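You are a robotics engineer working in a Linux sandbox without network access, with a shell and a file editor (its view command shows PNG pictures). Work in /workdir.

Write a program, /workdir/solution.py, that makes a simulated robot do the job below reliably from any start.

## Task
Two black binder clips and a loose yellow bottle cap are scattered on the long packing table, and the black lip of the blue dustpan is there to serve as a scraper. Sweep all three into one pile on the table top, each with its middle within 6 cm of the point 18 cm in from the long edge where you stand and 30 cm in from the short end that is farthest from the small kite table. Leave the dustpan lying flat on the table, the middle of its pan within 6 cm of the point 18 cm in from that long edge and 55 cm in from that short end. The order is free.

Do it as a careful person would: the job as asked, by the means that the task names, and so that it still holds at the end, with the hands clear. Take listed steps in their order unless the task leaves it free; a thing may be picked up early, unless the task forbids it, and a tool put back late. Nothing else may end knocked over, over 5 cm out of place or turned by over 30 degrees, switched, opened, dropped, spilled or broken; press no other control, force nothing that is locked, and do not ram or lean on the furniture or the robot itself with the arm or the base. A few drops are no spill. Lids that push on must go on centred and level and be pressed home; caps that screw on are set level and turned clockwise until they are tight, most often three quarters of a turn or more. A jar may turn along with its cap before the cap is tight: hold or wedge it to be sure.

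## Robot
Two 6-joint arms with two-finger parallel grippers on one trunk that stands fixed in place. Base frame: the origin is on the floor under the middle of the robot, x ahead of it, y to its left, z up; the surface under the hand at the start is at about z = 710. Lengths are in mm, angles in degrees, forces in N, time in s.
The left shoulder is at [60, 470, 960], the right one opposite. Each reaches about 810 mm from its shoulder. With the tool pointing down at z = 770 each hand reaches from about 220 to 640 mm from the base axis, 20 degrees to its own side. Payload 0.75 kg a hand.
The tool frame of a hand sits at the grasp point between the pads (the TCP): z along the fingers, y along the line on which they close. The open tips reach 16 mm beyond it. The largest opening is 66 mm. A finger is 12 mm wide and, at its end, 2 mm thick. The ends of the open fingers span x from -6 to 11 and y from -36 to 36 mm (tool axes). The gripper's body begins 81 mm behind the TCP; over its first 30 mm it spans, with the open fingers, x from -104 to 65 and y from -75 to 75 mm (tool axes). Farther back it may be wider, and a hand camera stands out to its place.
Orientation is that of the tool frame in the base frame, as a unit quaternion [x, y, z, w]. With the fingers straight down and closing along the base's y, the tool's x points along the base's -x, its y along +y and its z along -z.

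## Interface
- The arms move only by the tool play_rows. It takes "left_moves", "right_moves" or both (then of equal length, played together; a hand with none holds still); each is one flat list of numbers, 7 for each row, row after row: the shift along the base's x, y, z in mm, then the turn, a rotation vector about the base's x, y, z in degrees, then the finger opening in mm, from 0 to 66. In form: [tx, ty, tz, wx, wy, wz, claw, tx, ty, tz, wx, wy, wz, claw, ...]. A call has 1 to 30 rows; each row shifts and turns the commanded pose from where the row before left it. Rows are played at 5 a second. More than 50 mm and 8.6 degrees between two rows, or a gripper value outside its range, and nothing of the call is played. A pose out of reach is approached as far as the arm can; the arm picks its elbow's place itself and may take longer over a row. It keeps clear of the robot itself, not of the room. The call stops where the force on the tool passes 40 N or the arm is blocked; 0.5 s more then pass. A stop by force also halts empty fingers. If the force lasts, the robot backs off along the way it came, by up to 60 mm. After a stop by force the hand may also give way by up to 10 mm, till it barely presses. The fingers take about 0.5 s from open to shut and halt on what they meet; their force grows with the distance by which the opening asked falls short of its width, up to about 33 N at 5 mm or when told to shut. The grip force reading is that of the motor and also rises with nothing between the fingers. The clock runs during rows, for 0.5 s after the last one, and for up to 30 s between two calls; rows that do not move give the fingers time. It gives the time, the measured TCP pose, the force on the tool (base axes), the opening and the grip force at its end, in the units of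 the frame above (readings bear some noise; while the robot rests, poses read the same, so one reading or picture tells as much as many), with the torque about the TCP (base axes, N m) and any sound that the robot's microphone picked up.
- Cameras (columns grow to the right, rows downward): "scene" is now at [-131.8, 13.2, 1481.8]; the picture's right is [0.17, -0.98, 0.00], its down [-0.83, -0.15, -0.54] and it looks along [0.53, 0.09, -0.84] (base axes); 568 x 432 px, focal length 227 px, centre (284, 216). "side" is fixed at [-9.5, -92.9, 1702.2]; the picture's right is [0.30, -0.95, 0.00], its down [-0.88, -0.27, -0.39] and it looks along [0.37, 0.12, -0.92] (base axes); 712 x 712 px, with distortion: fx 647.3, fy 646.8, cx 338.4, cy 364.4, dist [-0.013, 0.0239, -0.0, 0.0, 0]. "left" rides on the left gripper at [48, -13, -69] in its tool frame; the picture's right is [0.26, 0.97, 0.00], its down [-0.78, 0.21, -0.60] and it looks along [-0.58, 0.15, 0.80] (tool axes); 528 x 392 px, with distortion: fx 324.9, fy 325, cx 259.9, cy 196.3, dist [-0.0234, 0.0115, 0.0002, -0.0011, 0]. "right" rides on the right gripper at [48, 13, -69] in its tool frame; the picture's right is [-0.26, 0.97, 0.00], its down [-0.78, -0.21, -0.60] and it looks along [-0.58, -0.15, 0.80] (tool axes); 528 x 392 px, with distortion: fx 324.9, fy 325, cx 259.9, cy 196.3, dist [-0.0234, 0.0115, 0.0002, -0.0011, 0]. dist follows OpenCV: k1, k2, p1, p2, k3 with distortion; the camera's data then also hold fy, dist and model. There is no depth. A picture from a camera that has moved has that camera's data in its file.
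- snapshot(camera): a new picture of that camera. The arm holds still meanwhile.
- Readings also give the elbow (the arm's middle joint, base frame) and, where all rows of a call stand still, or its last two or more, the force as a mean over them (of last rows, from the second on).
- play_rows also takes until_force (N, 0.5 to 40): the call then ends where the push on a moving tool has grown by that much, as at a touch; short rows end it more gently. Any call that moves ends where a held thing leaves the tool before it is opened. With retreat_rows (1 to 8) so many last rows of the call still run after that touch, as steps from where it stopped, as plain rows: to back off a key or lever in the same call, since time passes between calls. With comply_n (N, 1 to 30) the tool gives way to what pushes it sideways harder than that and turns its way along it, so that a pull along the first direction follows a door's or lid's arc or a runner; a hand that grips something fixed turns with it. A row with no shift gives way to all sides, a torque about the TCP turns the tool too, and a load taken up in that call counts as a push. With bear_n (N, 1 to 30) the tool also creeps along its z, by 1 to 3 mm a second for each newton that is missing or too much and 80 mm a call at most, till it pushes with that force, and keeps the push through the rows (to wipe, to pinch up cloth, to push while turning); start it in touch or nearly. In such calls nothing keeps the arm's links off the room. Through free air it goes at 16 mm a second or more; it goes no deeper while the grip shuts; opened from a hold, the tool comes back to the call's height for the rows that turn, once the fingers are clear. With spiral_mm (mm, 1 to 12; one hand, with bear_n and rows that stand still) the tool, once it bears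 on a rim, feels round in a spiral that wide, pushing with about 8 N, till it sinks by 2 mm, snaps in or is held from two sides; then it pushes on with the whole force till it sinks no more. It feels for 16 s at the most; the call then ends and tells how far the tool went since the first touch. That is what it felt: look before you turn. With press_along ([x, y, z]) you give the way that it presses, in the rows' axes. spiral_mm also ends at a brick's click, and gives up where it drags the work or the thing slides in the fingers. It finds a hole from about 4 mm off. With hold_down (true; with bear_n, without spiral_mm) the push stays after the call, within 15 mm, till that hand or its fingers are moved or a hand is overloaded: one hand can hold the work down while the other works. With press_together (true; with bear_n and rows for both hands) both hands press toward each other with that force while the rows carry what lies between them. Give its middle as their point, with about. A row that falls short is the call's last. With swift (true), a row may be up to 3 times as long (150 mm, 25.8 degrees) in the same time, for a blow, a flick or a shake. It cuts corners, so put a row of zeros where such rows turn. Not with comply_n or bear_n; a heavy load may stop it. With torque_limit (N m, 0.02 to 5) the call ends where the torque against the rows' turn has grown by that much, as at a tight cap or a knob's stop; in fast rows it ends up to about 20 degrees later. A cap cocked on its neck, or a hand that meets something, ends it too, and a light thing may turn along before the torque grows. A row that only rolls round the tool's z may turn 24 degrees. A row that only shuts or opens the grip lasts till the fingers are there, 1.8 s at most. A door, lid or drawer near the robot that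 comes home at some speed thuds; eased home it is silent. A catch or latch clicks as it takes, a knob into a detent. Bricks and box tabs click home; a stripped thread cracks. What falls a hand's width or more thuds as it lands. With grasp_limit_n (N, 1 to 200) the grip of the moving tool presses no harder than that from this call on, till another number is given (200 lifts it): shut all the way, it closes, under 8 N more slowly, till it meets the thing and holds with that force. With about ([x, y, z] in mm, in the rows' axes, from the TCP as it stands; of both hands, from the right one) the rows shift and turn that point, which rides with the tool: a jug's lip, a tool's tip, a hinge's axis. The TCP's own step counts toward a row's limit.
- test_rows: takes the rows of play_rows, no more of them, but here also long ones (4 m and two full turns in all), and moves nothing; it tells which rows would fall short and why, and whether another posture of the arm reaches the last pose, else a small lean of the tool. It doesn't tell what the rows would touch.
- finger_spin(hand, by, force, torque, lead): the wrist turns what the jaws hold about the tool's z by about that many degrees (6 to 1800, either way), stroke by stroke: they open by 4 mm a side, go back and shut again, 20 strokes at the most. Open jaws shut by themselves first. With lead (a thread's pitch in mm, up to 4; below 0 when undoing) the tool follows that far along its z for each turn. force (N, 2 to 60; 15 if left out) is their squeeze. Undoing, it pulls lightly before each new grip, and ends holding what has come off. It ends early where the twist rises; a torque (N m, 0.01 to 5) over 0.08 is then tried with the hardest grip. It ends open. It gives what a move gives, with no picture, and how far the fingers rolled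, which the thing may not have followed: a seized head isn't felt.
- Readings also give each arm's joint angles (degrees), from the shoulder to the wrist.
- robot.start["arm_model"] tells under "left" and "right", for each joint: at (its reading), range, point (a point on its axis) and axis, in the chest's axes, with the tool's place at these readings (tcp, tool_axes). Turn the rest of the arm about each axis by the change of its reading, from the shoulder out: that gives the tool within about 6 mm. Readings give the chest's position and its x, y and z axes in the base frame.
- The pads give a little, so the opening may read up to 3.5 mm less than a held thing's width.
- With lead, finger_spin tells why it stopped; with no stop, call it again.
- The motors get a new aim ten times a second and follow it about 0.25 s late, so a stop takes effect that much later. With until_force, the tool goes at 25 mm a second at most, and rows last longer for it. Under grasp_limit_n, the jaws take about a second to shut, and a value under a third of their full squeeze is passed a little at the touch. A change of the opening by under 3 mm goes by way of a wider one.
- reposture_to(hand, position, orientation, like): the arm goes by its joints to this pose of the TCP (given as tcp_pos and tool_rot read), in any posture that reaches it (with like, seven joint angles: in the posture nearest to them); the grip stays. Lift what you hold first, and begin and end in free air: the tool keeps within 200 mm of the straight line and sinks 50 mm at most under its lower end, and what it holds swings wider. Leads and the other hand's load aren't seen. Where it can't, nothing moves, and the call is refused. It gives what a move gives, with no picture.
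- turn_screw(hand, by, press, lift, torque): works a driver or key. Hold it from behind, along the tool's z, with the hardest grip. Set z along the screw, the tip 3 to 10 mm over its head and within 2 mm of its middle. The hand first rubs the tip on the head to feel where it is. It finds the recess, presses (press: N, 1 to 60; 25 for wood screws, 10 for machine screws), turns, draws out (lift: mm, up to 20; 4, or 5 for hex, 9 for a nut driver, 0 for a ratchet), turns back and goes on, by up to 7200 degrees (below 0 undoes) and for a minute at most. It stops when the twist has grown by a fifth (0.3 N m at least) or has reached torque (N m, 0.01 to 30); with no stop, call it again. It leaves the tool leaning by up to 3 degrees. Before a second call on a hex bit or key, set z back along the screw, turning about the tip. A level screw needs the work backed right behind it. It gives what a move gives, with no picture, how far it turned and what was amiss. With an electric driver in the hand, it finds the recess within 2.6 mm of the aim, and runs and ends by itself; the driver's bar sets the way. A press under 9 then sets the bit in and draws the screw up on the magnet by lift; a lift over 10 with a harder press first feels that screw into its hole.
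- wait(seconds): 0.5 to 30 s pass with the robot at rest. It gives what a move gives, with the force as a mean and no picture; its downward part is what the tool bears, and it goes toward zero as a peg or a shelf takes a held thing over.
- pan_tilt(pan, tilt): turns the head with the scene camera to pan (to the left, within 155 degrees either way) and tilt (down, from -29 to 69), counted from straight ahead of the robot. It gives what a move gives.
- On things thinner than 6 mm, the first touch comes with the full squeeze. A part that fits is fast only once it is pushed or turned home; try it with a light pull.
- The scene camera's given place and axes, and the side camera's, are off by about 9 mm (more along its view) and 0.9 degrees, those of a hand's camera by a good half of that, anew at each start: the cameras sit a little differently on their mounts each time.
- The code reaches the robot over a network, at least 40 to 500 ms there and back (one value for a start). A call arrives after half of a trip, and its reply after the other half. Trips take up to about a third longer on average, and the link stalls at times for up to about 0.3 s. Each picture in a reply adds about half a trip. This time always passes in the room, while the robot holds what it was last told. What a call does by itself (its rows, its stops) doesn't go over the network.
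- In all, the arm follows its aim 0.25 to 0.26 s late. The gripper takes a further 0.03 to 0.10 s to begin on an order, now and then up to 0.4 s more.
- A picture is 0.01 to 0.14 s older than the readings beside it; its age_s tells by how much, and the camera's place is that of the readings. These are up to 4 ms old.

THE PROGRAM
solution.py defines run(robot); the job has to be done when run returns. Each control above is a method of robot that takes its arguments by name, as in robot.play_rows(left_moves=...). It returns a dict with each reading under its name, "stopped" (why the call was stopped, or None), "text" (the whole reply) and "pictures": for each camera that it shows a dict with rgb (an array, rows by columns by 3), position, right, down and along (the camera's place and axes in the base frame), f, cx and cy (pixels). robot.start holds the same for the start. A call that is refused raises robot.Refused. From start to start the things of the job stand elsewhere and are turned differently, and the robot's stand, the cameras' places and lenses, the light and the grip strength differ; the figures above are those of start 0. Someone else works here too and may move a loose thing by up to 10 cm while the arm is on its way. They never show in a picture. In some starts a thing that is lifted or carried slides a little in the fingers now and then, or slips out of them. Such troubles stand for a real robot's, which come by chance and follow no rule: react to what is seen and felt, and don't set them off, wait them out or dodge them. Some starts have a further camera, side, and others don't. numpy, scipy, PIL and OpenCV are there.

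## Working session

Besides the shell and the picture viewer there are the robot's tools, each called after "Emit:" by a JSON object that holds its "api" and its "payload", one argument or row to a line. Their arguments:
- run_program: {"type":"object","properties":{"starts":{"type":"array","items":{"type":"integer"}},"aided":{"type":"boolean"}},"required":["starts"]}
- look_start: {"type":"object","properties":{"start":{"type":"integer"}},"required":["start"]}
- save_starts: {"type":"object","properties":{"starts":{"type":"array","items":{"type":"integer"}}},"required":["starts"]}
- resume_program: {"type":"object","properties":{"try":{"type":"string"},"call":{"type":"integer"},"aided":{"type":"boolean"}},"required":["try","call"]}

Start 0 reads:
clock: 0.0
left_tcp_pos: [425.9, 232.0, 978.0]
left_tool_rot: [0.001, 1.0, 0.004, -0.005]
left_force: [-0.4, -0.6, -0.3]
left_ft_torque: [0.01, 0.02, 0.04]
left_opening: 66.0
left_grasp_force: 0.1
left_joint angles: [33.1, 16.8, 0.0, 83.2, -0.1, 80.8, 33.0]
left_elbow: [183.4, 392.4, 1231.0]
right_tcp_pos: [397.3, -130.1, 966.1]
right_tool_rot: [-0.001, 1.0, -0.005, -0.005]
right_force: [0.3, 0.4, -0.1]
right_ft_torque: [-0.06, -0.02, 0.01]
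right_opening: 66.2
right_grasp_force: 0.0
right_joint angles: [45.3, 25.7, 0.0, 71.7, 0.0, 83.3, 45.2]
right_elbow: [187.3, -336.0, 1204.4]
chest position: [0.1, -0.0, 960.0]
chest axes: [[1.0, 0.0, 0.0], [0.0, 1.0, 0.0], [0.0, 0.0, 1.0]]
head pan, tilt: [10.0, 57.4]
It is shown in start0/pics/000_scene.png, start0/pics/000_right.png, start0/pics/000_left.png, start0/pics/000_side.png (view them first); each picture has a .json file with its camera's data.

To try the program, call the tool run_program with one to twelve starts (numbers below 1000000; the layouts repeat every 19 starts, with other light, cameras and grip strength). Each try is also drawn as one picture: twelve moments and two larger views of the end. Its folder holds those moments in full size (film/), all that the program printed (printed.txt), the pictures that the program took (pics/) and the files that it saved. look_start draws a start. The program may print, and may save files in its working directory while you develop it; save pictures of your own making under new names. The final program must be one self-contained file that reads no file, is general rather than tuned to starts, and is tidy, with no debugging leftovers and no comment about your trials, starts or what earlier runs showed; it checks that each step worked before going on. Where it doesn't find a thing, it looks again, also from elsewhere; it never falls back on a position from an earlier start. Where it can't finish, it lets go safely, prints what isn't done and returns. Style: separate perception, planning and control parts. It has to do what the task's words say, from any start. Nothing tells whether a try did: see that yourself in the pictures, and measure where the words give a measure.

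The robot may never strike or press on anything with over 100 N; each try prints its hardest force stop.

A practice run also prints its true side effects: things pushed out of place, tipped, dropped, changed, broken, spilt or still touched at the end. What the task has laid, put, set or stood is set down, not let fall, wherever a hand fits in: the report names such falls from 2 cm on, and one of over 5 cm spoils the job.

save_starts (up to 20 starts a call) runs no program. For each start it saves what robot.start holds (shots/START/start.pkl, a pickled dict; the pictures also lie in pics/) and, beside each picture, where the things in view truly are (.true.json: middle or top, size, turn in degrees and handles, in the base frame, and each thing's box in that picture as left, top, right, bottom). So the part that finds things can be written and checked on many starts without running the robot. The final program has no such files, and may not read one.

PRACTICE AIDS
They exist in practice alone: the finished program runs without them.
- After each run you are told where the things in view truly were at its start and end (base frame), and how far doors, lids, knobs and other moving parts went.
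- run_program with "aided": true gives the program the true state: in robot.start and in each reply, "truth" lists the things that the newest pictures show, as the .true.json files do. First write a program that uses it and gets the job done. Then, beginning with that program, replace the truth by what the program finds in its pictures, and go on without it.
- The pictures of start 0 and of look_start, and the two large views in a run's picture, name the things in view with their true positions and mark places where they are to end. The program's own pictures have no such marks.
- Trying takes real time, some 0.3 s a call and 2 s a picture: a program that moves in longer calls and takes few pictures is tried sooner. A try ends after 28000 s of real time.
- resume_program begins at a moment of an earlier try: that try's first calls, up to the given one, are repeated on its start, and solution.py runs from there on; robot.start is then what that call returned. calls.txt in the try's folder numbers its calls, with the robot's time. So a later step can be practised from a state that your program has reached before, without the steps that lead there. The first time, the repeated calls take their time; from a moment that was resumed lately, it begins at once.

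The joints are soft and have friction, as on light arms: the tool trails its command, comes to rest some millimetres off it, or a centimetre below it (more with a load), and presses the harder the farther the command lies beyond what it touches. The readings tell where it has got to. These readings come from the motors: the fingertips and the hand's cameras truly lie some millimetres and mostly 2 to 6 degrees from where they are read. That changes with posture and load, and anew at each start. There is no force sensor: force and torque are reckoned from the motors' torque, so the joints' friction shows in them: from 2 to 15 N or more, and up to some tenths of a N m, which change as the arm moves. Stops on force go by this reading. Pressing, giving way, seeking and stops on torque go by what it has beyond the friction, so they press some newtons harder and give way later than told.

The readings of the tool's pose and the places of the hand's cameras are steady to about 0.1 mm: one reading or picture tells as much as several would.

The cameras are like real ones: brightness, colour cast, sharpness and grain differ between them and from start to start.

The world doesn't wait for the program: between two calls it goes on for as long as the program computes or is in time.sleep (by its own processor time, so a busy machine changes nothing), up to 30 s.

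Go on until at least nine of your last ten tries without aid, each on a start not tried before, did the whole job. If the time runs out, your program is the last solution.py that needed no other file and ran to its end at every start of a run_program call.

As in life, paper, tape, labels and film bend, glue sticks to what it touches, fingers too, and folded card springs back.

```bash
cd /workdir; ls -laR . | head -50; cat start0/pics/*.json; python3 -c "import cv2, scipy, numpy; print(cv2.__version__, scipy.__version__, numpy.__version__)"; nproc; free -g
```

```text
.:
total 16
drwxr-xr-x  4 agent agent 4096 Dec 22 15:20 .
drwxr-xr-x 22 root  root  4096 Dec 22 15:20 ..
drwxr-xr-x  2 agent agent 4096 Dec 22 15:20 pics
drwxr-xr-x  3 agent agent 4096 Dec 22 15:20 start0

./pics:
total 8
drwxr-xr-x 2 agent agent 4096 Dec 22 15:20 .
drwxr-xr-x 4 agent agent 4096 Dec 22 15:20 ..

./start0:
total 12
drwxr-xr-x 3 agent agent 4096 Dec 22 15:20 .
drwxr-xr-x 4 agent agent 4096 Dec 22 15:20 ..
drwxr-xr-x 2 agent agent 4096 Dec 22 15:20 pics

./start0/pics:
total 1420
drwxr-xr-x 2 agent agent   4096 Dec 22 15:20 .
drwxr-xr-x 3 agent agent   4096 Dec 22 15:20 ..
-rw-r--r-- 1 agent agent    273 Jan  1  1970 000_left.json
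-rw-r--r-- 1 agent agent 246618 Jan  1  1970 000_left.png
-rw-r--r-- 1 agent agent    277 Jan  1  1970 000_right.json
-rw-r--r-- 1 agent agent 254485 Jan  1  1970 000_right.png
-rw-r--r-- 1 agent agent    196 Jan  1  1970 000_scene.json
-rw-r--r-- 1 agent agent 326763 Jan  1  1970 000_scene.png
-rw-r--r-- 1 agent agent    265 Jan  1  1970 000_side.json
-rw-r--r-- 1 agent agent 593773 Jan  1  1970 000_side.png
{"position": [378.1, 217.4, 1047.9], "right": [-0.2545, 0.967, 0.0102], "down": [0.7817, 0.1995, 0.591], "along": [0.5695, 0.1584, -0.8067], "f": 324.9, "cx": 259.9, "cy": 196.3, "fy": 325.0, "dist": [-0.0234, 0.0115, 0.0002, -0.0011, 0], "model": "radial", "age_s": 0.097}{"position": [350.8, -116.8, 1035.2], "right": [0.2553, 0.9668, -0.0119], "down": [0.7804, -0.1987, 0.593], "along": [0.5708, -0.1607, -0.8051], "f": 324.9, "cx": 259.9, "cy": 196.3, "fy": 325.0, "dist": [-0.0234, 0.0115, 0.0002, -0.0011, 0], "model": "radial", "age_s": 0.102}{"position": [-131.8, 13.2, 1481.8], "right": [0.1734, -0.9849, 0.0], "down": [-0.8299, -0.1461, -0.5384], "along": [0.5303, 0.0934, -0.8427], "f": 227.4, "cx": 284.0, "cy": 216.0, "age_s": 0.069}{"position": [-9.5, -92.9, 1702.2], "right": [0.298, -0.9546, 0.0], "down": [-0.8795, -0.2745, -0.3886], "along": [0.371, 0.1158, -0.9214], "f": 647.3, "cx": 338.4, "cy": 364.4, "fy": 646.8, "dist": [-0.013, 0.0239, -0.0, 0.0, 0], "model": "radial", "age_s": 0.074}4.12.0 1.16.1 2.3.5
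2
               total        used        free      shared  buff/cache   available
Mem:               3           0           3           0           0           3
Swap:              0           0           0
```

View /workdir/start0/pics/000_scene.png

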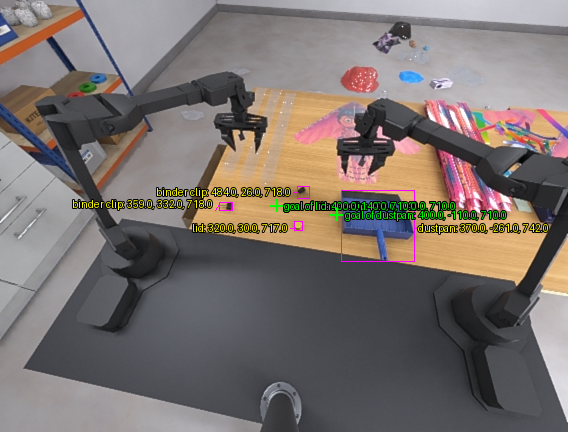

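View /workdir/start0/pics/000_side.png

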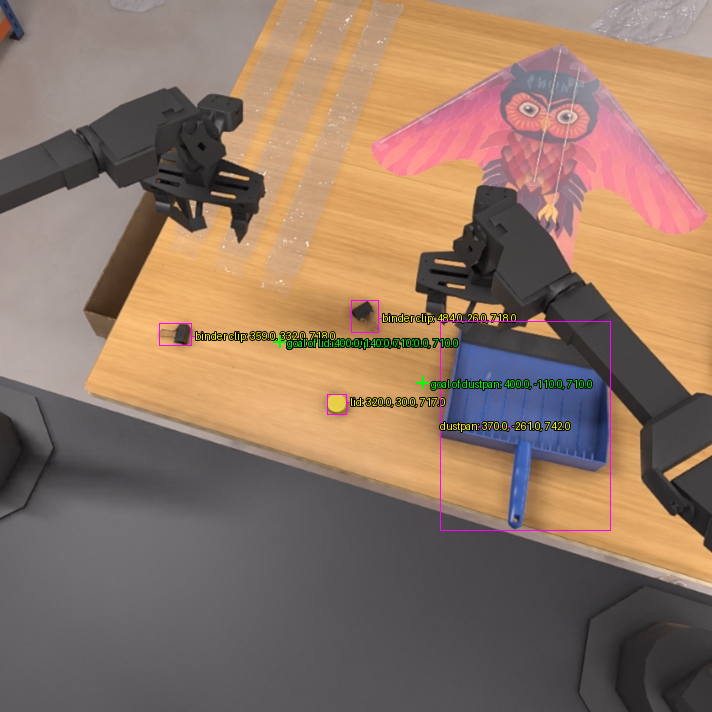

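View /workdir/start0/pics/000_left.png

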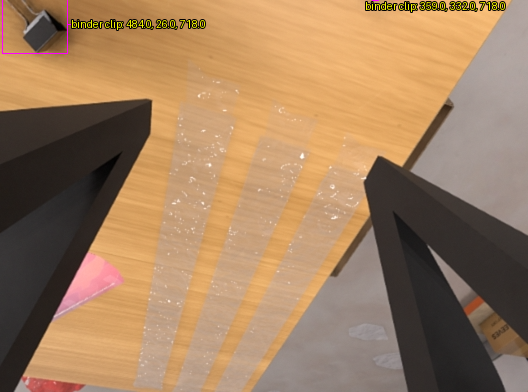

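View /workdir/start0/pics/000_right.png

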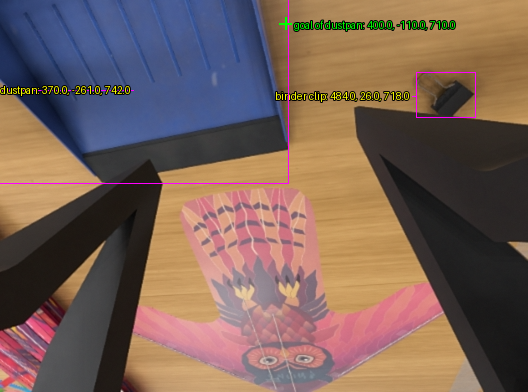

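Emit:
{"api": "save_starts", "payload": {
  "starts": [0,1,2,3,4,5,6,7,8,9,10,11,12,13,14,15,16,17,18,19]
}}

```text
shots/0: start.pkl, pics/000_scene.true.json, pics/000_right.true.json, pics/000_left.true.json, pics/000_side.true.json
shots/1: start.pkl, pics/000_scene.true.json, pics/000_right.true.json, pics/000_left.true.json, pics/000_side.true.json
shots/2: start.pkl, pics/000_scene.true.json, pics/000_right.true.json, pics/000_left.true.json, pics/000_side.true.json
shots/3: start.pkl, pics/000_scene.true.json, pics/000_right.true.json, pics/000_left.true.json, pics/000_side.true.json
shots/4: start.pkl, pics/000_scene.true.json, pics/000_right.true.json, pics/000_left.true.json, pics/000_side.true.json
shots/5: start.pkl, pics/000_scene.true.json, pics/000_right.true.json, pics/000_left.true.json, pics/000_side.true.json
shots/6: start.pkl, pics/000_scene.true.json, pics/000_right.true.json, pics/000_left.true.json, pics/000_side.true.json
shots/7: start.pkl, pics/000_scene.true.json, pics/000_right.true.json, pics/000_left.true.json, pics/000_side.true.json
shots/8: start.pkl, pics/000_scene.true.json, pics/000_right.true.json, pics/000_left.true.json, pics/000_side.true.json
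shots/9: start.pkl, pics/000_scene.true.json, pics/000_right.true.json, pics/000_left.true.json, pics/000_side.true.json
shots/10: start.pkl, pics/000_scene.true.json, pics/000_right.true.json, pics/000_left.true.json, pics/000_side.true.json
shots/11: start.pkl, pics/000_scene.true.json, pics/000_right.true.json, pics/000_left.true.json, pics/000_side.true.json
shots/12: start.pkl, pics/000_scene.true.json, pics/000_right.true.json, pics/000_left.true.json, pics/000_side.true.json
shots/13: start.pkl, pics/000_scene.true.json, pics/000_right.true.json, pics/000_left.true.json, pics/000_side.true.json
shots/14: start.pkl, pics/000_scene.true.json, pics/000_right.true.json, pics/000_left.true.json, pics/000_side.true.json
shots/15: start.pkl, pics/000_scene.true.json, pics/000_right.true.json, pics/000_left.true.json, pics/000_side.true.json
shots/16: start.pkl, pics/000_scene.true.json, pics/000_right.true.json, pics/000_left.true.json, pics/000_side.true.json
shots/17: start.pkl, pics/000_scene.true.json, pics/000_right.true.json, pics/000_left.true.json, pics/000_side.true.json
shots/18: start.pkl, pics/000_scene.true.json, pics/000_right.true.json, pics/000_left.true.json, pics/000_side.true.json
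shots/19: start.pkl, pics/000_scene.true.json, pics/000_right.true.json, pics/000_left.true.json, pics/000_side.true.json
```

```bash
cd /workdir; ls shots/0 shots/0/pics; cat shots/0/pics/000_scene.true.json; echo; cat shots/0/pics/000_side.true.json; python3 -c "
import pickle
d=pickle.load(open('shots/0/start.pkl','rb'))
for k,v in d.items():
    if k=='pictures':
        for c,p in v.items(): print(c,{a:(b if a!='rgb' else b.shape) for a,b in p.items()})
    else: print(repr(k),':',v)
"
```

```text
shots/0:
pics
start.pkl

shots/0/pics:
000_left.json
000_left.png
000_left.true.json
000_right.json
000_right.png
000_right.true.json
000_scene.json
000_scene.png
000_scene.true.json
000_side.json
000_side.png
000_side.true.json
{"time_s": 0.0, "things": [{"name": "binder clip", "centre": [359.0, 332.0, 718.0], "size": [32.0, 53.0, 17.0], "yaw": 10.0, "tilt": 0, "foot_top_z": [710.0, 727.0], "box": [219, 202, 232, 210]}, {"name": "packing table front", "top": [350.0, -310.0, 710.0], "size": [1460.0, 250.0], "yaw": -90.0}, {"name": "binder clip", "centre": [484.0, 26.0, 718.0], "size": [32.0, 53.0, 17.0], "yaw": 141.0, "tilt": 0, "foot_top_z": [710.0, 727.0], "box": [297, 186, 309, 198]}, {"name": "lid", "centre": [320.0, 30.0, 717.0], "size": [31.0, 31.0, 14.0], "yaw": -90.0, "tilt": 0, "foot_top_z": [710.0, 724.0], "box": [294, 221, 302, 230]}, {"name": "dustpan", "centre": [370.0, -261.0, 742.0], "size": [343.0, 245.0, 64.0], "yaw": 4.0, "tilt": 0, "foot_top_z": [710.0, 774.0], "handles": [[252.0, -269.0, 759.0]], "box": [341, 190, 414, 261]}]}
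{"time_s": 0.0, "things": [{"name": "binder clip", "centre": [359.0, 332.0, 718.0], "size": [32.0, 53.0, 17.0], "yaw": 10.0, "tilt": 0, "foot_top_z": [710.0, 727.0], "box": [159, 323, 191, 345]}, {"name": "packing table front", "top": [350.0, -310.0, 710.0], "size": [1460.0, 250.0], "yaw": -90.0}, {"name": "binder clip", "centre": [484.0, 26.0, 718.0], "size": [32.0, 53.0, 17.0], "yaw": 141.0, "tilt": 0, "foot_top_z": [710.0, 727.0], "box": [351, 300, 378, 332]}, {"name": "lid", "centre": [320.0, 30.0, 717.0], "size": [31.0, 31.0, 14.0], "yaw": -90.0, "tilt": 0, "foot_top_z": [710.0, 724.0], "box": [327, 394, 346, 414]}, {"name": "dustpan", "centre": [370.0, -261.0, 742.0], "size": [343.0, 245.0, 64.0], "yaw": 4.0, "tilt": 0, "foot_top_z": [710.0, 774.0], "handles": [[252.0, -269.0, 759.0]], "box": [440, 321, 610, 530]}]}'stopped' : None
'text' : clock: 0.0
left_tcp_pos: [425.9, 232.0, 978.0]
left_tool_rot: [0.001, 1.0, 0.004, -0.005]
left_force: [-0.4, -0.6, -0.3]
left_ft_torque: [0.01, 0.02, 0.04]
left_opening: 66.0
left_grasp_force: 0.1
left_joint angles: [33.1, 16.8, 0.0, 83.2, -0.1, 80.8, 33.0]
left_elbow: [183.4, 392.4, 1231.0]
right_tcp_pos: [397.3, -130.1, 966.1]
right_tool_rot: [-0.001, 1.0, -0.005, -0.005]
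right_force: [0.3, 0.4, -0.1]
right_ft_torque: [-0.06, -0.02, 0.01]
right_opening: 66.2
right_grasp_force: 0.0
right_joint angles: [45.3, 25.7, 0.0, 71.7, 0.0, 83.3, 45.2]
right_elbow: [187.3, -336.0, 1204.4]
chest position: [0.1, -0.0, 960.0]
chest axes: [[1.0, 0.0, 0.0], [0.0, 1.0, 0.0], [0.0, 0.0, 1.0]]
head pan, tilt: [10.0, 57.4]
'clock' : 0.0
'left_tcp_pos' : [425.9, 232.0, 978.0]
'left_tool_rot' : [0.001, 1.0, 0.004, -0.005]
'left_force' : [-0.4, -0.6, -0.3]
'left_ft_torque' : [0.01, 0.02, 0.04]
'left_opening' : 66.0
'left_grasp_force' : 0.1
'left_joint angles' : [33.1, 16.8, 0.0, 83.2, -0.1, 80.8, 33.0]
'left_elbow' : [183.4, 392.4, 1231.0]
'right_tcp_pos' : [397.3, -130.1, 966.1]
'right_tool_rot' : [-0.001, 1.0, -0.005, -0.005]
'right_force' : [0.3, 0.4, -0.1]
'right_ft_torque' : [-0.06, -0.02, 0.01]
'right_opening' : 66.2
'right_grasp_force' : 0.0
'right_joint angles' : [45.3, 25.7, 0.0, 71.7, 0.0, 83.3, 45.2]
'right_elbow' : [187.3, -336.0, 1204.4]
'chest position' : [0.1, -0.0, 960.0]
'chest axes' : [[1.0, 0.0, 0.0], [0.0, 1.0, 0.0], [0.0, 0.0, 1.0]]
'head pan, tilt' : [10.0, 57.4]
scene {'position': array([-131.8,   13.2, 1481.8]), 'right': array([ 0.1734, -0.9849,  0.    ]), 'down': array([-0.8299, -0.1461, -0.5384]), 'along': array([ 0.5303,  0.0934, -0.8427]), 'f': 227.4, 'cx': 284.0, 'cy': 216.0, 'age_s': 0.069, 'rgb': (432, 568, 3)}
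right {'position': array([ 350.8, -116.8, 1035.2]), 'right': array([ 0.2553,  0.9668, -0.0119]), 'down': array([ 0.7804, -0.1987,  0.593 ]), 'along': array([ 0.5708, -0.1607, -0.8051]), 'f': 324.9, 'cx': 259.9, 'cy': 196.3, 'fy': 325.0, 'dist': array([-0.0234,  0.0115,  0.0002, -0.0011,  0.    ]), 'model': 'radial', 'age_s': 0.102, 'rgb': (392, 528, 3)}
left {'position': array([ 378.1,  217.4, 1047.9]), 'right': array([-0.2545,  0.967 ,  0.0102]), 'down': array([0.7817, 0.1995, 0.591 ]), 'along': array([ 0.5695,  0.1584, -0.8067]), 'f': 324.9, 'cx': 259.9, 'cy': 196.3, 'fy': 325.0, 'dist': array([-0.0234,  0.0115,  0.0002, -0.0011,  0.    ]), 'model': 'radial', 'age_s': 0.097, 'rgb': (392, 528, 3)}
side {'position': array([  -9.5,  -92.9, 1702.2]), 'right': array([ 0.298 , -0.9546,  0.    ]), 'down': array([-0.8795, -0.2745, -0.3886]), 'along': array([ 0.371 ,  0.1158, -0.9214]), 'f': 647.3, 'cx': 338.4, 'cy': 364.4, 'fy': 646.8, 'dist': array([-0.013 ,  0.0239, -0.    ,  0.    ,  0.    ]), 'model': 'radial', 'age_s': 0.074, 'rgb': (712, 712, 3)}
'arm_model' : {'left': {'at': [33.11, 16.81, 0.0, 83.23, -0.07, 80.77, 33.0], 'range': [[-175.0, 175.0], [-104.0, 70.0], [0.0, 0.0], [2.0, 178.0], [-175.0, 175.0], [-105.0, 126.0], [-175.0, 175.0]], 'point': [[60.0, 470.0, -48.0], [60.0, 470.0, 0.0], [60.0, 470.0, 0.0], [180.4, 391.5, 270.0], [345.4, 283.9, 235.1], [427.9, 230.1, 217.7], [426.7, 231.0, 112.9]], 'axis': [[0.0, 0.0, -1.0], [0.5462, 0.8376, 0.0], [0.0, 0.0, 0.0], [0.5462, 0.8376, 0.0], [-0.8248, 0.5379, 0.1743], [0.5464, 0.8375, 0.0012], [0.0112, -0.0087, 0.9999]], 'slides': [False, False, False, False, False, False, False], 'tcp': [425.7, 231.9, 18.0], 'tool_axes': [[-0.9999, 0.0013, 0.0104], [0.0014, 1.0, 0.0087], [-0.0104, 0.0087, -0.9999]]}, 'right': {'at': [45.25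, 25.73, 0.0, 71.72, -0.02, 83.31, 45.16], 'range': [[-175.0, 175.0], [-104.0, 70.0], [0.0, 0.0], [2.0, 178.0], [-175.0, 175.0], [-105.0, 126.0], [-175.0, 175.0]], 'point': [[60.0, -470.0, -48.1], [60.0, -470.0, 0.0], [60.0, -470.0, 0.0], [189.4, -339.4, 244.4], [329.0, -198.6, 218.5], [398.8, -128.1, 205.5], [397.9, -129.1, 100.8]], 'axis': [[0.0, 0.0, 1.0], [-0.7102, 0.704, 0.0], [0.0, 0.0, 0.0], [-0.7102, 0.704, 0.0], [0.698, 0.7042, -0.1296], [-0.7103, 0.7039, -0.0003], [-0.0091, -0.0097, -0.9999]], 'slides': [False, False, False, False, False, False, False], 'tcp': [397.1, -130.1, 5.8], 'tool_axes': [[-1.0, -0.0009, 0.0084], [-0.001, 1.0, -0.0096], [-0.0083, -0.0096, -0.9999]]}}
```

```bash
cd /workdir; python3 -c "
import pickle,json,numpy as np
from PIL import Image
ims=[]
for s in range(20):
    d=pickle.load(open(f'shots/{s}/start.pkl','rb'))
    t=json.load(open(f'shots/{s}/pics/000_scene.true.json'))
    print(s,d['left_tcp_pos'],d['right_tcp_pos'],d.get('head pan, tilt'),list(d['pictures']),d['pictures']['scene']['position'],d['pictures']['scene']['f'])
    print('   ',json.dumps(t)[:900])
    ims.append(d['pictures']['scene']['rgb'])
for k in range(0,20,6):
    a=ims[k:k+6]
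    while len(a)<6:a.append(a[0]*0)
    Image.fromarray(np.vstack([np.hstack(a[0:3]),np.hstack(a[3:6])])).save(f'pics/m{k}.png')
"
```

```text
0 [425.9, 232.0, 978.0] [397.3, -130.1, 966.1] [10.0, 57.4] ['scene', 'right', 'left', 'side'] [-131.8   13.2 1481.8] 227.4
    {"time_s": 0.0, "things": [{"name": "binder clip", "centre": [359.0, 332.0, 718.0], "size": [32.0, 53.0, 17.0], "yaw": 10.0, "tilt": 0, "foot_top_z": [710.0, 727.0], "box": [219, 202, 232, 210]}, {"name": "packing table front", "top": [350.0, -310.0, 710.0], "size": [1460.0, 250.0], "yaw": -90.0}, {"name": "binder clip", "centre": [484.0, 26.0, 718.0], "size": [32.0, 53.0, 17.0], "yaw": 141.0, "tilt": 0, "foot_top_z": [710.0, 727.0], "box": [297, 186, 309, 198]}, {"name": "lid", "centre": [320.0, 30.0, 717.0], "size": [31.0, 31.0, 14.0], "yaw": -90.0, "tilt": 0, "foot_top_z": [710.0, 724.0], "box": [294, 221, 302, 230]}, {"name": "dustpan", "centre": [370.0, -261.0, 742.0], "size": [343.0, 245.0, 64.0], "yaw": 4.0, "tilt": 0, "foot_top_z": [710.0, 774.0], "handles": [[252.0, -269.0, 759.0]], "box": [341, 190, 414, 261]}]}
1 [352.7, 22.2, 953.1] [388.9, -379.4, 984.9] [-3.9, 55.1] ['scene', 'right', 'left', 'side'] [-127.9   -5.3 1485. ] 251.1
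    {"time_s": 0.0, "things": [{"name": "binder clip", "centre": [241.0, 77.0, 718.0], "size": [32.0, 53.0, 17.0], "yaw": -7.0, "tilt": 0, "foot_top_z": [710.0, 727.0], "box": [244, 258, 259, 265]}, {"name": "packing table front", "top": [300.0, -410.0, 710.0], "size": [1460.0, 250.0], "yaw": -90.0}, {"name": "binder clip", "centre": [473.0, -76.0, 718.0], "size": [32.0, 53.0, 17.0], "yaw": -43.0, "tilt": 0, "foot_top_z": [710.0, 727.0], "box": [285, 203, 298, 212]}, {"name": "lid", "centre": [270.0, -70.0, 717.0], "size": [31.0, 31.0, 14.0], "yaw": -90.0, "tilt": 0, "foot_top_z": [710.0, 724.0], "box": [289, 247, 298, 257]}, {"name": "dustpan", "centre": [405.0, -322.0, 742.0], "size": [343.0, 245.0, 64.0], "yaw": -88.0, "tilt": 0, "foot_top_z": [710.0, 774.0], "handles": [[401.0, -204.0, 759.0]], "box": [313, 185, 411, 247]}]}
2 [341.9, 91.4, 1011.2] [391.5, -307.0, 1014.5] [-1.3, 55.5] ['scene', 'right', 'left', 'side'] [-128.2   -1.8 1484.4] 228.9
    {"time_s": 0.0, "things": [{"name": "binder clip", "centre": [337.0, 146.0, 718.0], "size": [32.0, 53.0, 17.0], "yaw": 130.0, "tilt": 0, "foot_top_z": [710.0, 727.0], "box": [236, 219, 246, 231]}, {"name": "packing table front", "top": [350.0, -410.0, 710.0], "size": [1460.0, 250.0], "yaw": -90.0}, {"name": "binder clip", "centre": [545.0, -66.0, 718.0], "size": [32.0, 53.0, 17.0], "yaw": -131.0, "tilt": 0, "foot_top_z": [710.0, 727.0], "box": [287, 182, 298, 191]}, {"name": "lid", "centre": [320.0, -70.0, 717.0], "size": [31.0, 31.0, 14.0], "yaw": -90.0, "tilt": 0, "foot_top_z": [710.0, 724.0], "box": [293, 224, 301, 233]}, {"name": "dustpan", "centre": [316.0, -332.0, 742.0], "size": [343.0, 245.0, 64.0], "yaw": 86.0, "tilt": 0, "foot_top_z": [710.0, 774.0], "handles": [[308.0, -450.0, 759.0]], "box": [318, 198, 412,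 248]}]}
3 [369.7, 196.0, 975.8] [323.0, -144.4, 1040.1] [7.1, 50.5] ['scene', 'right', 'left', 'side'] [-123.    10.5 1491.5] 249.3
    {"time_s": 0.0, "things": [{"name": "binder clip", "centre": [442.0, 338.0, 718.0], "size": [32.0, 53.0, 17.0], "yaw": 169.0, "tilt": 0, "foot_top_z": [710.0, 727.0], "box": [205, 218, 220, 228]}, {"name": "packing table front", "top": [350.0, -310.0, 710.0], "size": [1460.0, 250.0], "yaw": -90.0}, {"name": "binder clip", "centre": [524.0, -85.0, 718.0], "size": [32.0, 53.0, 17.0], "yaw": 110.0, "tilt": 0, "foot_top_z": [710.0, 727.0], "box": [316, 212, 325, 225]}, {"name": "lid", "centre": [320.0, 30.0, 717.0], "size": [31.0, 31.0, 14.0], "yaw": -90.0, "tilt": 0, "foot_top_z": [710.0, 724.0], "box": [283, 256, 292, 265]}, {"name": "dustpan", "centre": [333.0, -236.0, 742.0], "size": [343.0, 245.0, 64.0], "yaw": -86.0, "tilt": 0, "foot_top_z": [710.0, 774.0], "handles": [[325.0, -118.0, 759.0]], "box": [316, 230, 421, 301]}]}
4 [348.9, 60.9, 1008.1] [362.7, -206.8, 984.1] [-6.0, 50.0] ['scene', 'right', 'left', 'side'] [-122.3   -8.9 1492.3] 244.0
    {"time_s": 0.0, "things": [{"name": "binder clip", "centre": [417.0, 196.0, 718.0], "size": [32.0, 53.0, 17.0], "yaw": 90.0, "tilt": 0, "foot_top_z": [710.0, 727.0], "box": [210, 236, 220, 249]}, {"name": "packing table front", "top": [300.0, -360.0, 710.0], "size": [1460.0, 250.0], "yaw": -90.0}, {"name": "binder clip", "centre": [478.0, -105.0, 718.0], "size": [32.0, 53.0, 17.0], "yaw": 163.0, "tilt": 0, "foot_top_z": [710.0, 727.0], "box": [284, 219, 297, 228]}, {"name": "lid", "centre": [270.0, -20.0, 717.0], "size": [31.0, 31.0, 14.0], "yaw": -90.0, "tilt": 0, "foot_top_z": [710.0, 724.0], "box": [269, 268, 278, 278]}, {"name": "dustpan", "centre": [322.0, -336.0, 742.0], "size": [343.0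, 245.0, 64.0], "yaw": -179.0, "tilt": 0, "foot_top_z": [710.0, 774.0], "handles": [[440.0, -334.0, 759.0]], "box": [323, 211, 401, 279]}]}
5 [356.1, 219.8, 988.1] [335.9, -111.5, 1030.3] [2.7, 61.7] ['scene', 'right', 'left', 'side'] [-136.2    3.4 1476.4] 225.3
    {"time_s": 0.0, "things": [{"name": "binder clip", "centre": [340.0, 313.0, 718.0], "size": [32.0, 53.0, 17.0], "yaw": -51.0, "tilt": 0, "foot_top_z": [710.0, 727.0], "box": [208, 192, 219, 203]}, {"name": "packing table front", "top": [350.0, -310.0, 710.0], "size": [1460.0, 250.0], "yaw": -90.0}, {"name": "binder clip", "centre": [509.0, 136.0, 718.0], "size": [32.0, 53.0, 17.0], "yaw": 68.0, "tilt": 0, "foot_top_z": [710.0, 727.0], "box": [257, 158, 267, 170]}, {"name": "lid", "centre": [320.0, 30.0, 717.0], "size": [31.0, 31.0, 14.0], "yaw": -90.0, "tilt": 0, "foot_top_z": [710.0, 724.0], "box": [279, 199, 287, 207]}, {"name": "dustpan", "centre": [393.0, -301.0, 742.0], "size": [343.0, 245.0, 64.0], "yaw": 88.0, "tilt": 0, "foot_top_z": [710.0, 774.0], "handles": [[388.0, -419.0, 759.0]], "box": [323, 161, 415, 220]}]}
6 [360.1, 291.7, 1044.4] [287.7, -33.5, 1036.4] [8.6, 62.7] ['scene', 'right', 'left', 'side'] [-138.4   10.4 1475.1] 284.6
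    {"time_s": 0.0, "things": [{"name": "binder clip", "centre": [314.0, 371.0, 718.0], "size": [32.0, 53.0, 17.0], "yaw": 152.0, "tilt": 0, "foot_top_z": [710.0, 727.0], "box": [182, 170, 199, 185]}, {"name": "packing table front", "top": [350.0, -210.0, 710.0], "size": [1460.0, 250.0], "yaw": -90.0}, {"name": "binder clip", "centre": [545.0, 71.0, 718.0], "size": [32.0, 53.0, 17.0], "yaw": 111.0, "tilt": 0, "foot_top_z": [710.0, 727.0], "box": [288, 126, 298, 141]}, {"name": "lid", "centre": [320.0, 130.0, 717.0], "size": [31.0, 31.0, 14.0], "yaw": -90.0, "tilt": 0, "foot_top_z": [710.0, 724.0], "box": [262, 181, 272, 192]}, {"name": "dustpan", "centre": [365.0, -252.0, 742.0], "size": [343.0, 245.0, 64.0], "yaw": 0.0, "tilt": 0, "foot_top_z": [710.0, 774.0], "handles": [[246.0, -253.0, 759.0]], "box": [349, 144, 437, 227]}]}
7 [330.8, 126.4, 999.6] [319.4, -153.6, 1032.8] [-6.5, 64.0] ['scene', 'right', 'left', 'side'] [-139.9   -7.6 1473.6] 267.9
    {"time_s": 0.0, "things": [{"name": "binder clip", "centre": [422.0, 299.0, 718.0], "size": [32.0, 53.0, 17.0], "yaw": 134.0, "tilt": 0, "foot_top_z": [710.0, 727.0], "box": [169, 165, 185, 178]}, {"name": "packing table front", "top": [300.0, -360.0, 710.0], "size": [1460.0, 250.0], "yaw": -90.0}, {"name": "binder clip", "centre": [447.0, 51.0, 718.0], "size": [32.0, 53.0, 17.0], "yaw": -39.0, "tilt": 0, "foot_top_z": [710.0, 727.0], "box": [245, 156, 260, 167]}, {"name": "lid", "centre": [270.0, -20.0, 717.0], "size": [31.0, 31.0, 14.0], "yaw": -90.0, "tilt": 0, "foot_top_z": [710.0, 724.0], "box": [272, 198, 282, 208]}, {"name": "dustpan", "centre": [313.0, -286.0, 742.0], "size": [343.0, 245.0, 64.0], "yaw": -93.0, "tilt": 0, "foot_top_z": [710.0, 774.0], "handles": [[319.0, -168.0, 759.0]], "box": [306, 145, 413, 206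]}]}
8 [334.6, 117.1, 1025.3] [380.1, -174.2, 997.8] [-9.7, 56.8] ['scene', 'right', 'left', 'side'] [-131.   -13.1 1482.6] 282.3
    {"time_s": 0.0, "things": [{"name": "binder clip", "centre": [335.0, 329.0, 718.0], "size": [32.0, 53.0, 17.0], "yaw": -160.0, "tilt": 0, "foot_top_z": [710.0, 727.0], "box": [140, 238, 160, 251]}, {"name": "packing table front", "top": [350.0, -360.0, 710.0], "size": [1460.0, 250.0], "yaw": -90.0}, {"name": "binder clip", "centre": [551.0, -63.0, 718.0], "size": [32.0, 53.0, 17.0], "yaw": 34.0, "tilt": 0, "foot_top_z": [710.0, 727.0], "box": [260, 166, 274, 178]}, {"name": "lid", "centre": [320.0, -20.0, 717.0], "size": [31.0, 31.0, 14.0], "yaw": -90.0, "tilt": 0, "foot_top_z": [710.0, 724.0], "box": [258, 224, 268, 234]}, {"name": "dustpan", "centre": [401.0, -321.0, 742.0], "size": [343.0, 245.0, 64.0], "yaw": -4.0, "tilt": 0, "foot_top_z": [710.0, 774.0], "handles": [[283.0, -313.0, 759.0]], "box": [304, 157, 389, 231]}]}
9 [337.8, 106.2, 1029.4] [472.3, -322.9, 945.3] [-10.3, 63.3] ['scene', 'right', 'left', 'side'] [-139.6  -12.2 1474.4] 240.8
    {"time_s": 0.0, "things": [{"name": "binder clip", "centre": [251.0, 206.0, 718.0], "size": [32.0, 53.0, 17.0], "yaw": 111.0, "tilt": 0, "foot_top_z": [710.0, 727.0], "box": [197, 220, 209, 233]}, {"name": "packing table front", "top": [350.0, -360.0, 710.0], "size": [1460.0, 250.0], "yaw": -90.0}, {"name": "binder clip", "centre": [527.0, -92.0, 718.0], "size": [32.0, 53.0, 17.0], "yaw": -167.0, "tilt": 0, "foot_top_z": [710.0, 727.0], "box": [269, 152, 282, 161]}, {"name": "lid", "centre": [320.0, -20.0, 717.0], "size": [31.0, 31.0, 14.0], "yaw": -90.0, "tilt": 0, "foot_top_z": [710.0, 724.0], "box": [262, 197, 271, 206]}, {"name": "dustpan", "centre": [339.0, -379.0, 742.0], "size": [343.0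, 245.0, 64.0], "yaw": 87.0, "tilt": 0, "foot_top_z": [710.0, 774.0], "handles": [[332.0, -497.0, 759.0]], "box": [308, 149, 406, 213]}]}
10 [386.8, 159.0, 962.6] [353.5, -224.6, 1036.7] [-1.6, 65.7] ['scene', 'right', 'left', 'side'] [-142.    -1.8 1471.5] 275.8
    {"time_s": 0.0, "things": [{"name": "binder clip", "centre": [369.0, 190.0, 718.0], "size": [32.0, 53.0, 17.0], "yaw": 43.0, "tilt": 0, "foot_top_z": [710.0, 727.0], "box": [216, 158, 233, 173]}, {"name": "packing table front", "top": [300.0, -360.0, 710.0], "size": [1460.0, 250.0], "yaw": -90.0}, {"name": "binder clip", "centre": [456.0, -19.0, 718.0], "size": [32.0, 53.0, 17.0], "yaw": 33.0, "tilt": 0, "foot_top_z": [710.0, 727.0], "box": [280, 136, 296, 149]}, {"name": "lid", "centre": [270.0, -20.0, 717.0], "size": [31.0, 31.0, 14.0], "yaw": -90.0, "tilt": 0, "foot_top_z": [710.0, 724.0], "box": [283, 186, 293, 197]}, {"name": "dustpan", "centre": [332.0, -244.0, 742.0], "size": [343.0, 245.0, 64.0], "yaw": -93.0, "tilt": 0, "foot_top_z": [710.0, 774.0], "handles": [[339.0, -126.0, 759.0]], "box": [305, 135, 415, 200]}]}
11 [398.6, 125.1, 958.0] [413.8, -234.2, 989.6] [-17.9, 68.5] ['scene', 'right', 'left', 'side'] [-149.   -18.8 1468.5] 220.6
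    {"time_s": 0.0, "things": [{"name": "binder clip", "centre": [442.0, 304.0, 718.0], "size": [32.0, 53.0, 17.0], "yaw": -114.0, "tilt": 0, "foot_top_z": [710.0, 727.0], "box": [156, 171, 166, 183]}, {"name": "packing table front", "top": [350.0, -360.0, 710.0], "size": [1460.0, 250.0], "yaw": -90.0}, {"name": "binder clip", "centre": [511.0, 4.0, 718.0], "size": [32.0, 53.0, 17.0], "yaw": -143.0, "tilt": 0, "foot_top_z": [710.0, 727.0], "box": [225, 141, 237, 151]}, {"name": "lid", "centre": [320.0, -20.0, 717.0], "size": [31.0, 31.0, 14.0], "yaw": -90.0, "tilt": 0, "foot_top_z": [710.0, 724.0], "box": [245, 176, 253, 184]}, {"name": "dustpan", "centre": [410.0, -368.0, 742.0], "size": [343.0, 245.0, 64.0], "yaw": 90.0, "tilt": 0, "foot_top_z": [710.0, 774.0], "handles": [[410.0, -487.0, 759.0]], "box": [276, 111, 362, 176]}]}
12 [388.8, 153.6, 960.4] [362.5, -207.5, 953.2] [-6.9, 61.5] ['scene', 'right', 'left', 'side'] [-136.5   -8.5 1476.6] 235.4
    {"time_s": 0.0, "things": [{"name": "binder clip", "centre": [403.0, 292.0, 718.0], "size": [32.0, 53.0, 17.0], "yaw": 21.0, "tilt": 0, "foot_top_z": [710.0, 727.0], "box": [181, 194, 196, 206]}, {"name": "packing table front", "top": [350.0, -310.0, 710.0], "size": [1460.0, 250.0], "yaw": -90.0}, {"name": "binder clip", "centre": [550.0, -76.0, 718.0], "size": [32.0, 53.0, 17.0], "yaw": -99.0, "tilt": 0, "foot_top_z": [710.0, 727.0], "box": [274, 159, 282, 169]}, {"name": "lid", "centre": [320.0, 30.0, 717.0], "size": [31.0, 31.0, 14.0], "yaw": -90.0, "tilt": 0, "foot_top_z": [710.0, 724.0], "box": [253, 208, 261, 217]}, {"name": "dustpan", "centre": [314.0, -385.0, 742.0], "size": [343.0, 245.0, 64.0], "yaw": 91.0, "tilt": 0, "foot_top_z": [710.0, 774.0], "handles": [[315.0, -504.0, 759.0]], "box": [315, 169, 412, 225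]}]}
13 [440.2, 271.7, 1001.8] [391.4, -145.3, 974.9] [-4.4, 62.0] ['scene', 'right', 'left', 'side'] [-136.8   -5.4 1476. ] 273.7
    {"time_s": 0.0, "things": [{"name": "binder clip", "centre": [328.0, 354.0, 718.0], "size": [32.0, 53.0, 17.0], "yaw": -65.0, "tilt": 0, "foot_top_z": [710.0, 727.0], "box": [152, 205, 166, 220]}, {"name": "packing table front", "top": [350.0, -310.0, 710.0], "size": [1460.0, 250.0], "yaw": -90.0}, {"name": "binder clip", "centre": [520.0, 10.0, 718.0], "size": [32.0, 53.0, 17.0], "yaw": 152.0, "tilt": 0, "foot_top_z": [710.0, 727.0], "box": [255, 149, 270, 160]}, {"name": "lid", "centre": [320.0, 30.0, 717.0], "size": [31.0, 31.0, 14.0], "yaw": -90.0, "tilt": 0, "foot_top_z": [710.0, 724.0], "box": [256, 199, 266, 210]}, {"name": "dustpan", "centre": [328.0, -326.0, 742.0], "size": [343.0, 245.0, 64.0], "yaw": 89.0, "tilt": 0, "foot_top_z": [710.0, 774.0], "handles": [[327.0, -445.0, 759.0]], "box": [313, 155, 428, 223]}]}
14 [398.0, 127.3, 962.4] [350.6, -276.2, 1016.0] [-11.2, 60.1] ['scene', 'right', 'left', 'side'] [-135.4  -14.1 1478.4] 231.5
    {"time_s": 0.0, "things": [{"name": "binder clip", "centre": [291.0, 272.0, 718.0], "size": [32.0, 53.0, 17.0], "yaw": -4.0, "tilt": 0, "foot_top_z": [710.0, 727.0], "box": [175, 226, 190, 236]}, {"name": "packing table front", "top": [350.0, -410.0, 710.0], "size": [1460.0, 250.0], "yaw": -90.0}, {"name": "binder clip", "centre": [538.0, -103.0, 718.0], "size": [32.0, 53.0, 17.0], "yaw": 72.0, "tilt": 0, "foot_top_z": [710.0, 727.0], "box": [267, 161, 275, 173]}, {"name": "lid", "centre": [320.0, -70.0, 717.0], "size": [31.0, 31.0, 14.0], "yaw": -90.0, "tilt": 0, "foot_top_z": [710.0, 724.0], "box": [267, 206, 276, 215]}, {"name": "dustpan", "centre": [402.0, -348.0, 742.0], "size": [343.0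, 245.0, 64.0], "yaw": 2.0, "tilt": 0, "foot_top_z": [710.0, 774.0], "handles": [[284.0, -352.0, 759.0]], "box": [295, 151, 367, 212]}]}
15 [428.8, 255.5, 995.6] [345.7, -75.7, 971.8] [17.9, 63.2] ['scene', 'right', 'left', 'side'] [-141.7   21.1 1474.5] 214.9
    {"time_s": 0.0, "things": [{"name": "binder clip", "centre": [320.0, 249.0, 718.0], "size": [32.0, 53.0, 17.0], "yaw": -121.0, "tilt": 0, "foot_top_z": [710.0, 727.0], "box": [259, 186, 272, 196]}, {"name": "packing table front", "top": [400.0, -260.0, 710.0], "size": [1460.0, 250.0], "yaw": -90.0}, {"name": "binder clip", "centre": [544.0, 106.0, 718.0], "size": [32.0, 53.0, 17.0], "yaw": 41.0, "tilt": 0, "foot_top_z": [710.0, 727.0], "box": [307, 153, 319, 162]}, {"name": "lid", "centre": [370.0, 80.0, 717.0], "size": [31.0, 31.0, 14.0], "yaw": -90.0, "tilt": 0, "foot_top_z": [710.0, 724.0], "box": [305, 187, 312, 195]}, {"name": "dustpan", "centre": [439.0, -210.0, 742.0], "size": [343.0, 245.0, 64.0], "yaw": 1.0, "tilt": 0, "foot_top_z": [710.0, 774.0], "handles": [[320.0, -211.0, 759.0]], "box": [349, 159, 417, 227]}]}
16 [329.7, 128.3, 1010.5] [374.6, -184.8, 957.8] [-6.5, 68.8] ['scene', 'right', 'left', 'side'] [-146.9   -6.8 1468.2] 227.8
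    {"time_s": 0.0, "things": [{"name": "binder clip", "centre": [252.0, 314.0, 718.0], "size": [32.0, 53.0, 17.0], "yaw": 153.0, "tilt": 0, "foot_top_z": [710.0, 727.0], "box": [171, 191, 185, 201]}, {"name": "packing table front", "top": [300.0, -360.0, 710.0], "size": [1460.0, 250.0], "yaw": -90.0}, {"name": "binder clip", "centre": [494.0, 98.0, 718.0], "size": [32.0, 53.0, 17.0], "yaw": 104.0, "tilt": 0, "foot_top_z": [710.0, 727.0], "box": [230, 130, 240, 143]}, {"name": "lid", "centre": [270.0, -20.0, 717.0], "size": [31.0, 31.0, 14.0], "yaw": -90.0, "tilt": 0, "foot_top_z": [710.0, 724.0], "box": [267, 178, 276, 187]}, {"name": "dustpan", "centre": [309.0, -394.0, 742.0], "size": [343.0, 245.0, 64.0], "yaw": 90.0, "tilt": 0, "foot_top_z": [710.0, 774.0], "handles": [[308.0, -513.0, 759.0]], "box": [317, 129, 417, 184]}]}
17 [446.0, 243.2, 950.8] [392.4, -144.6, 969.8] [-7.0, 61.0] ['scene', 'right', 'left', 'side'] [-135.8   -8.8 1477.2] 255.0
    {"time_s": 0.0, "things": [{"name": "binder clip", "centre": [335.0, 320.0, 718.0], "size": [32.0, 53.0, 17.0], "yaw": 134.0, "tilt": 0, "foot_top_z": [710.0, 727.0], "box": [164, 206, 178, 219]}, {"name": "packing table front", "top": [250.0, -310.0, 710.0], "size": [1460.0, 250.0], "yaw": -90.0}, {"name": "binder clip", "centre": [403.0, 6.0, 718.0], "size": [32.0, 53.0, 17.0], "yaw": -74.0, "tilt": 0, "foot_top_z": [710.0, 727.0], "box": [259, 182, 270, 195]}, {"name": "lid", "centre": [220.0, 30.0, 717.0], "size": [31.0, 31.0, 14.0], "yaw": -90.0, "tilt": 0, "foot_top_z": [710.0, 724.0]}, {"name": "dustpan", "centre": [310.0, -318.0, 742.0], "size": [343.0, 245.0, 64.0], "yaw": 90.0, "tilt": 0, "foot_top_z": [710.0, 774.0], "handles": [[310.0, -437.0, 759.0]], "box": [304, 164, 410, 225]}, {"name": "kite sleeve", "centre":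 [770.0, 200.0, 712.0], "corners": [[1130.0, 174.0, 710.0], [1
18 [332.5, 121.7, 1031.3] [330.7, -125.5, 1038.3] [4.3, 56.1] ['scene', 'right', 'left', 'side'] [-129.1    5.9 1483.7] 242.1
    {"time_s": 0.0, "things": [{"name": "binder clip", "centre": [287.0, 258.0, 718.0], "size": [32.0, 53.0, 17.0], "yaw": 78.0, "tilt": 0, "foot_top_z": [710.0, 727.0], "box": [214, 224, 225, 239]}, {"name": "packing table front", "top": [350.0, -310.0, 710.0], "size": [1460.0, 250.0], "yaw": -90.0}, {"name": "binder clip", "centre": [515.0, 29.0, 718.0], "size": [32.0, 53.0, 17.0], "yaw": -5.0, "tilt": 0, "foot_top_z": [710.0, 727.0], "box": [279, 184, 292, 193]}, {"name": "lid", "centre": [320.0, 30.0, 717.0], "size": [31.0, 31.0, 14.0], "yaw": -90.0, "tilt": 0, "foot_top_z": [710.0, 724.0], "box": [277, 224, 286, 233]}, {"name": "dustpan", "centre": [403.0, -266.0, 742.0], "size": [343.0, 245.0, 64.0], "yaw": -177.0, "tilt": 0, "foot_top_z": [710.0, 774.0], "handles": [[521.0, -259.0, 759.0]], "box": [327, 174, 402, 259]}]}
19 [378.8, 239.1, 957.6] [334.8, -114.8, 1007.2] [6.5, 57.5] ['scene', 'right', 'left', 'side'] [-131.2    8.6 1481.7] 272.2
    {"time_s": 0.0, "things": [{"name": "binder clip", "centre": [359.0, 332.0, 718.0], "size": [32.0, 53.0, 17.0], "yaw": 10.0, "tilt": 0, "foot_top_z": [710.0, 727.0], "box": [199, 197, 215, 208]}, {"name": "packing table front", "top": [350.0, -310.0, 710.0], "size": [1460.0, 250.0], "yaw": -90.0}, {"name": "binder clip", "centre": [484.0, 26.0, 718.0], "size": [32.0, 53.0, 17.0], "yaw": 141.0, "tilt": 0, "foot_top_z": [710.0, 727.0], "box": [290, 175, 304, 188]}, {"name": "lid", "centre": [320.0, 30.0, 717.0], "size": [31.0, 31.0, 14.0], "yaw": -90.0, "tilt": 0, "foot_top_z": [710.0, 724.0], "box": [288, 216, 298, 226]}, {"name": "dustpan",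 "centre": [370.0, -261.0, 742.0], "size": [343.0, 245.0, 64.0], "yaw": 4.0, "tilt": 0, "foot_top_z": [710.0, 774.0], "handles": [[252.0, -269.0, 759.0]], "box": [341, 177, 426, 255]}]}
```

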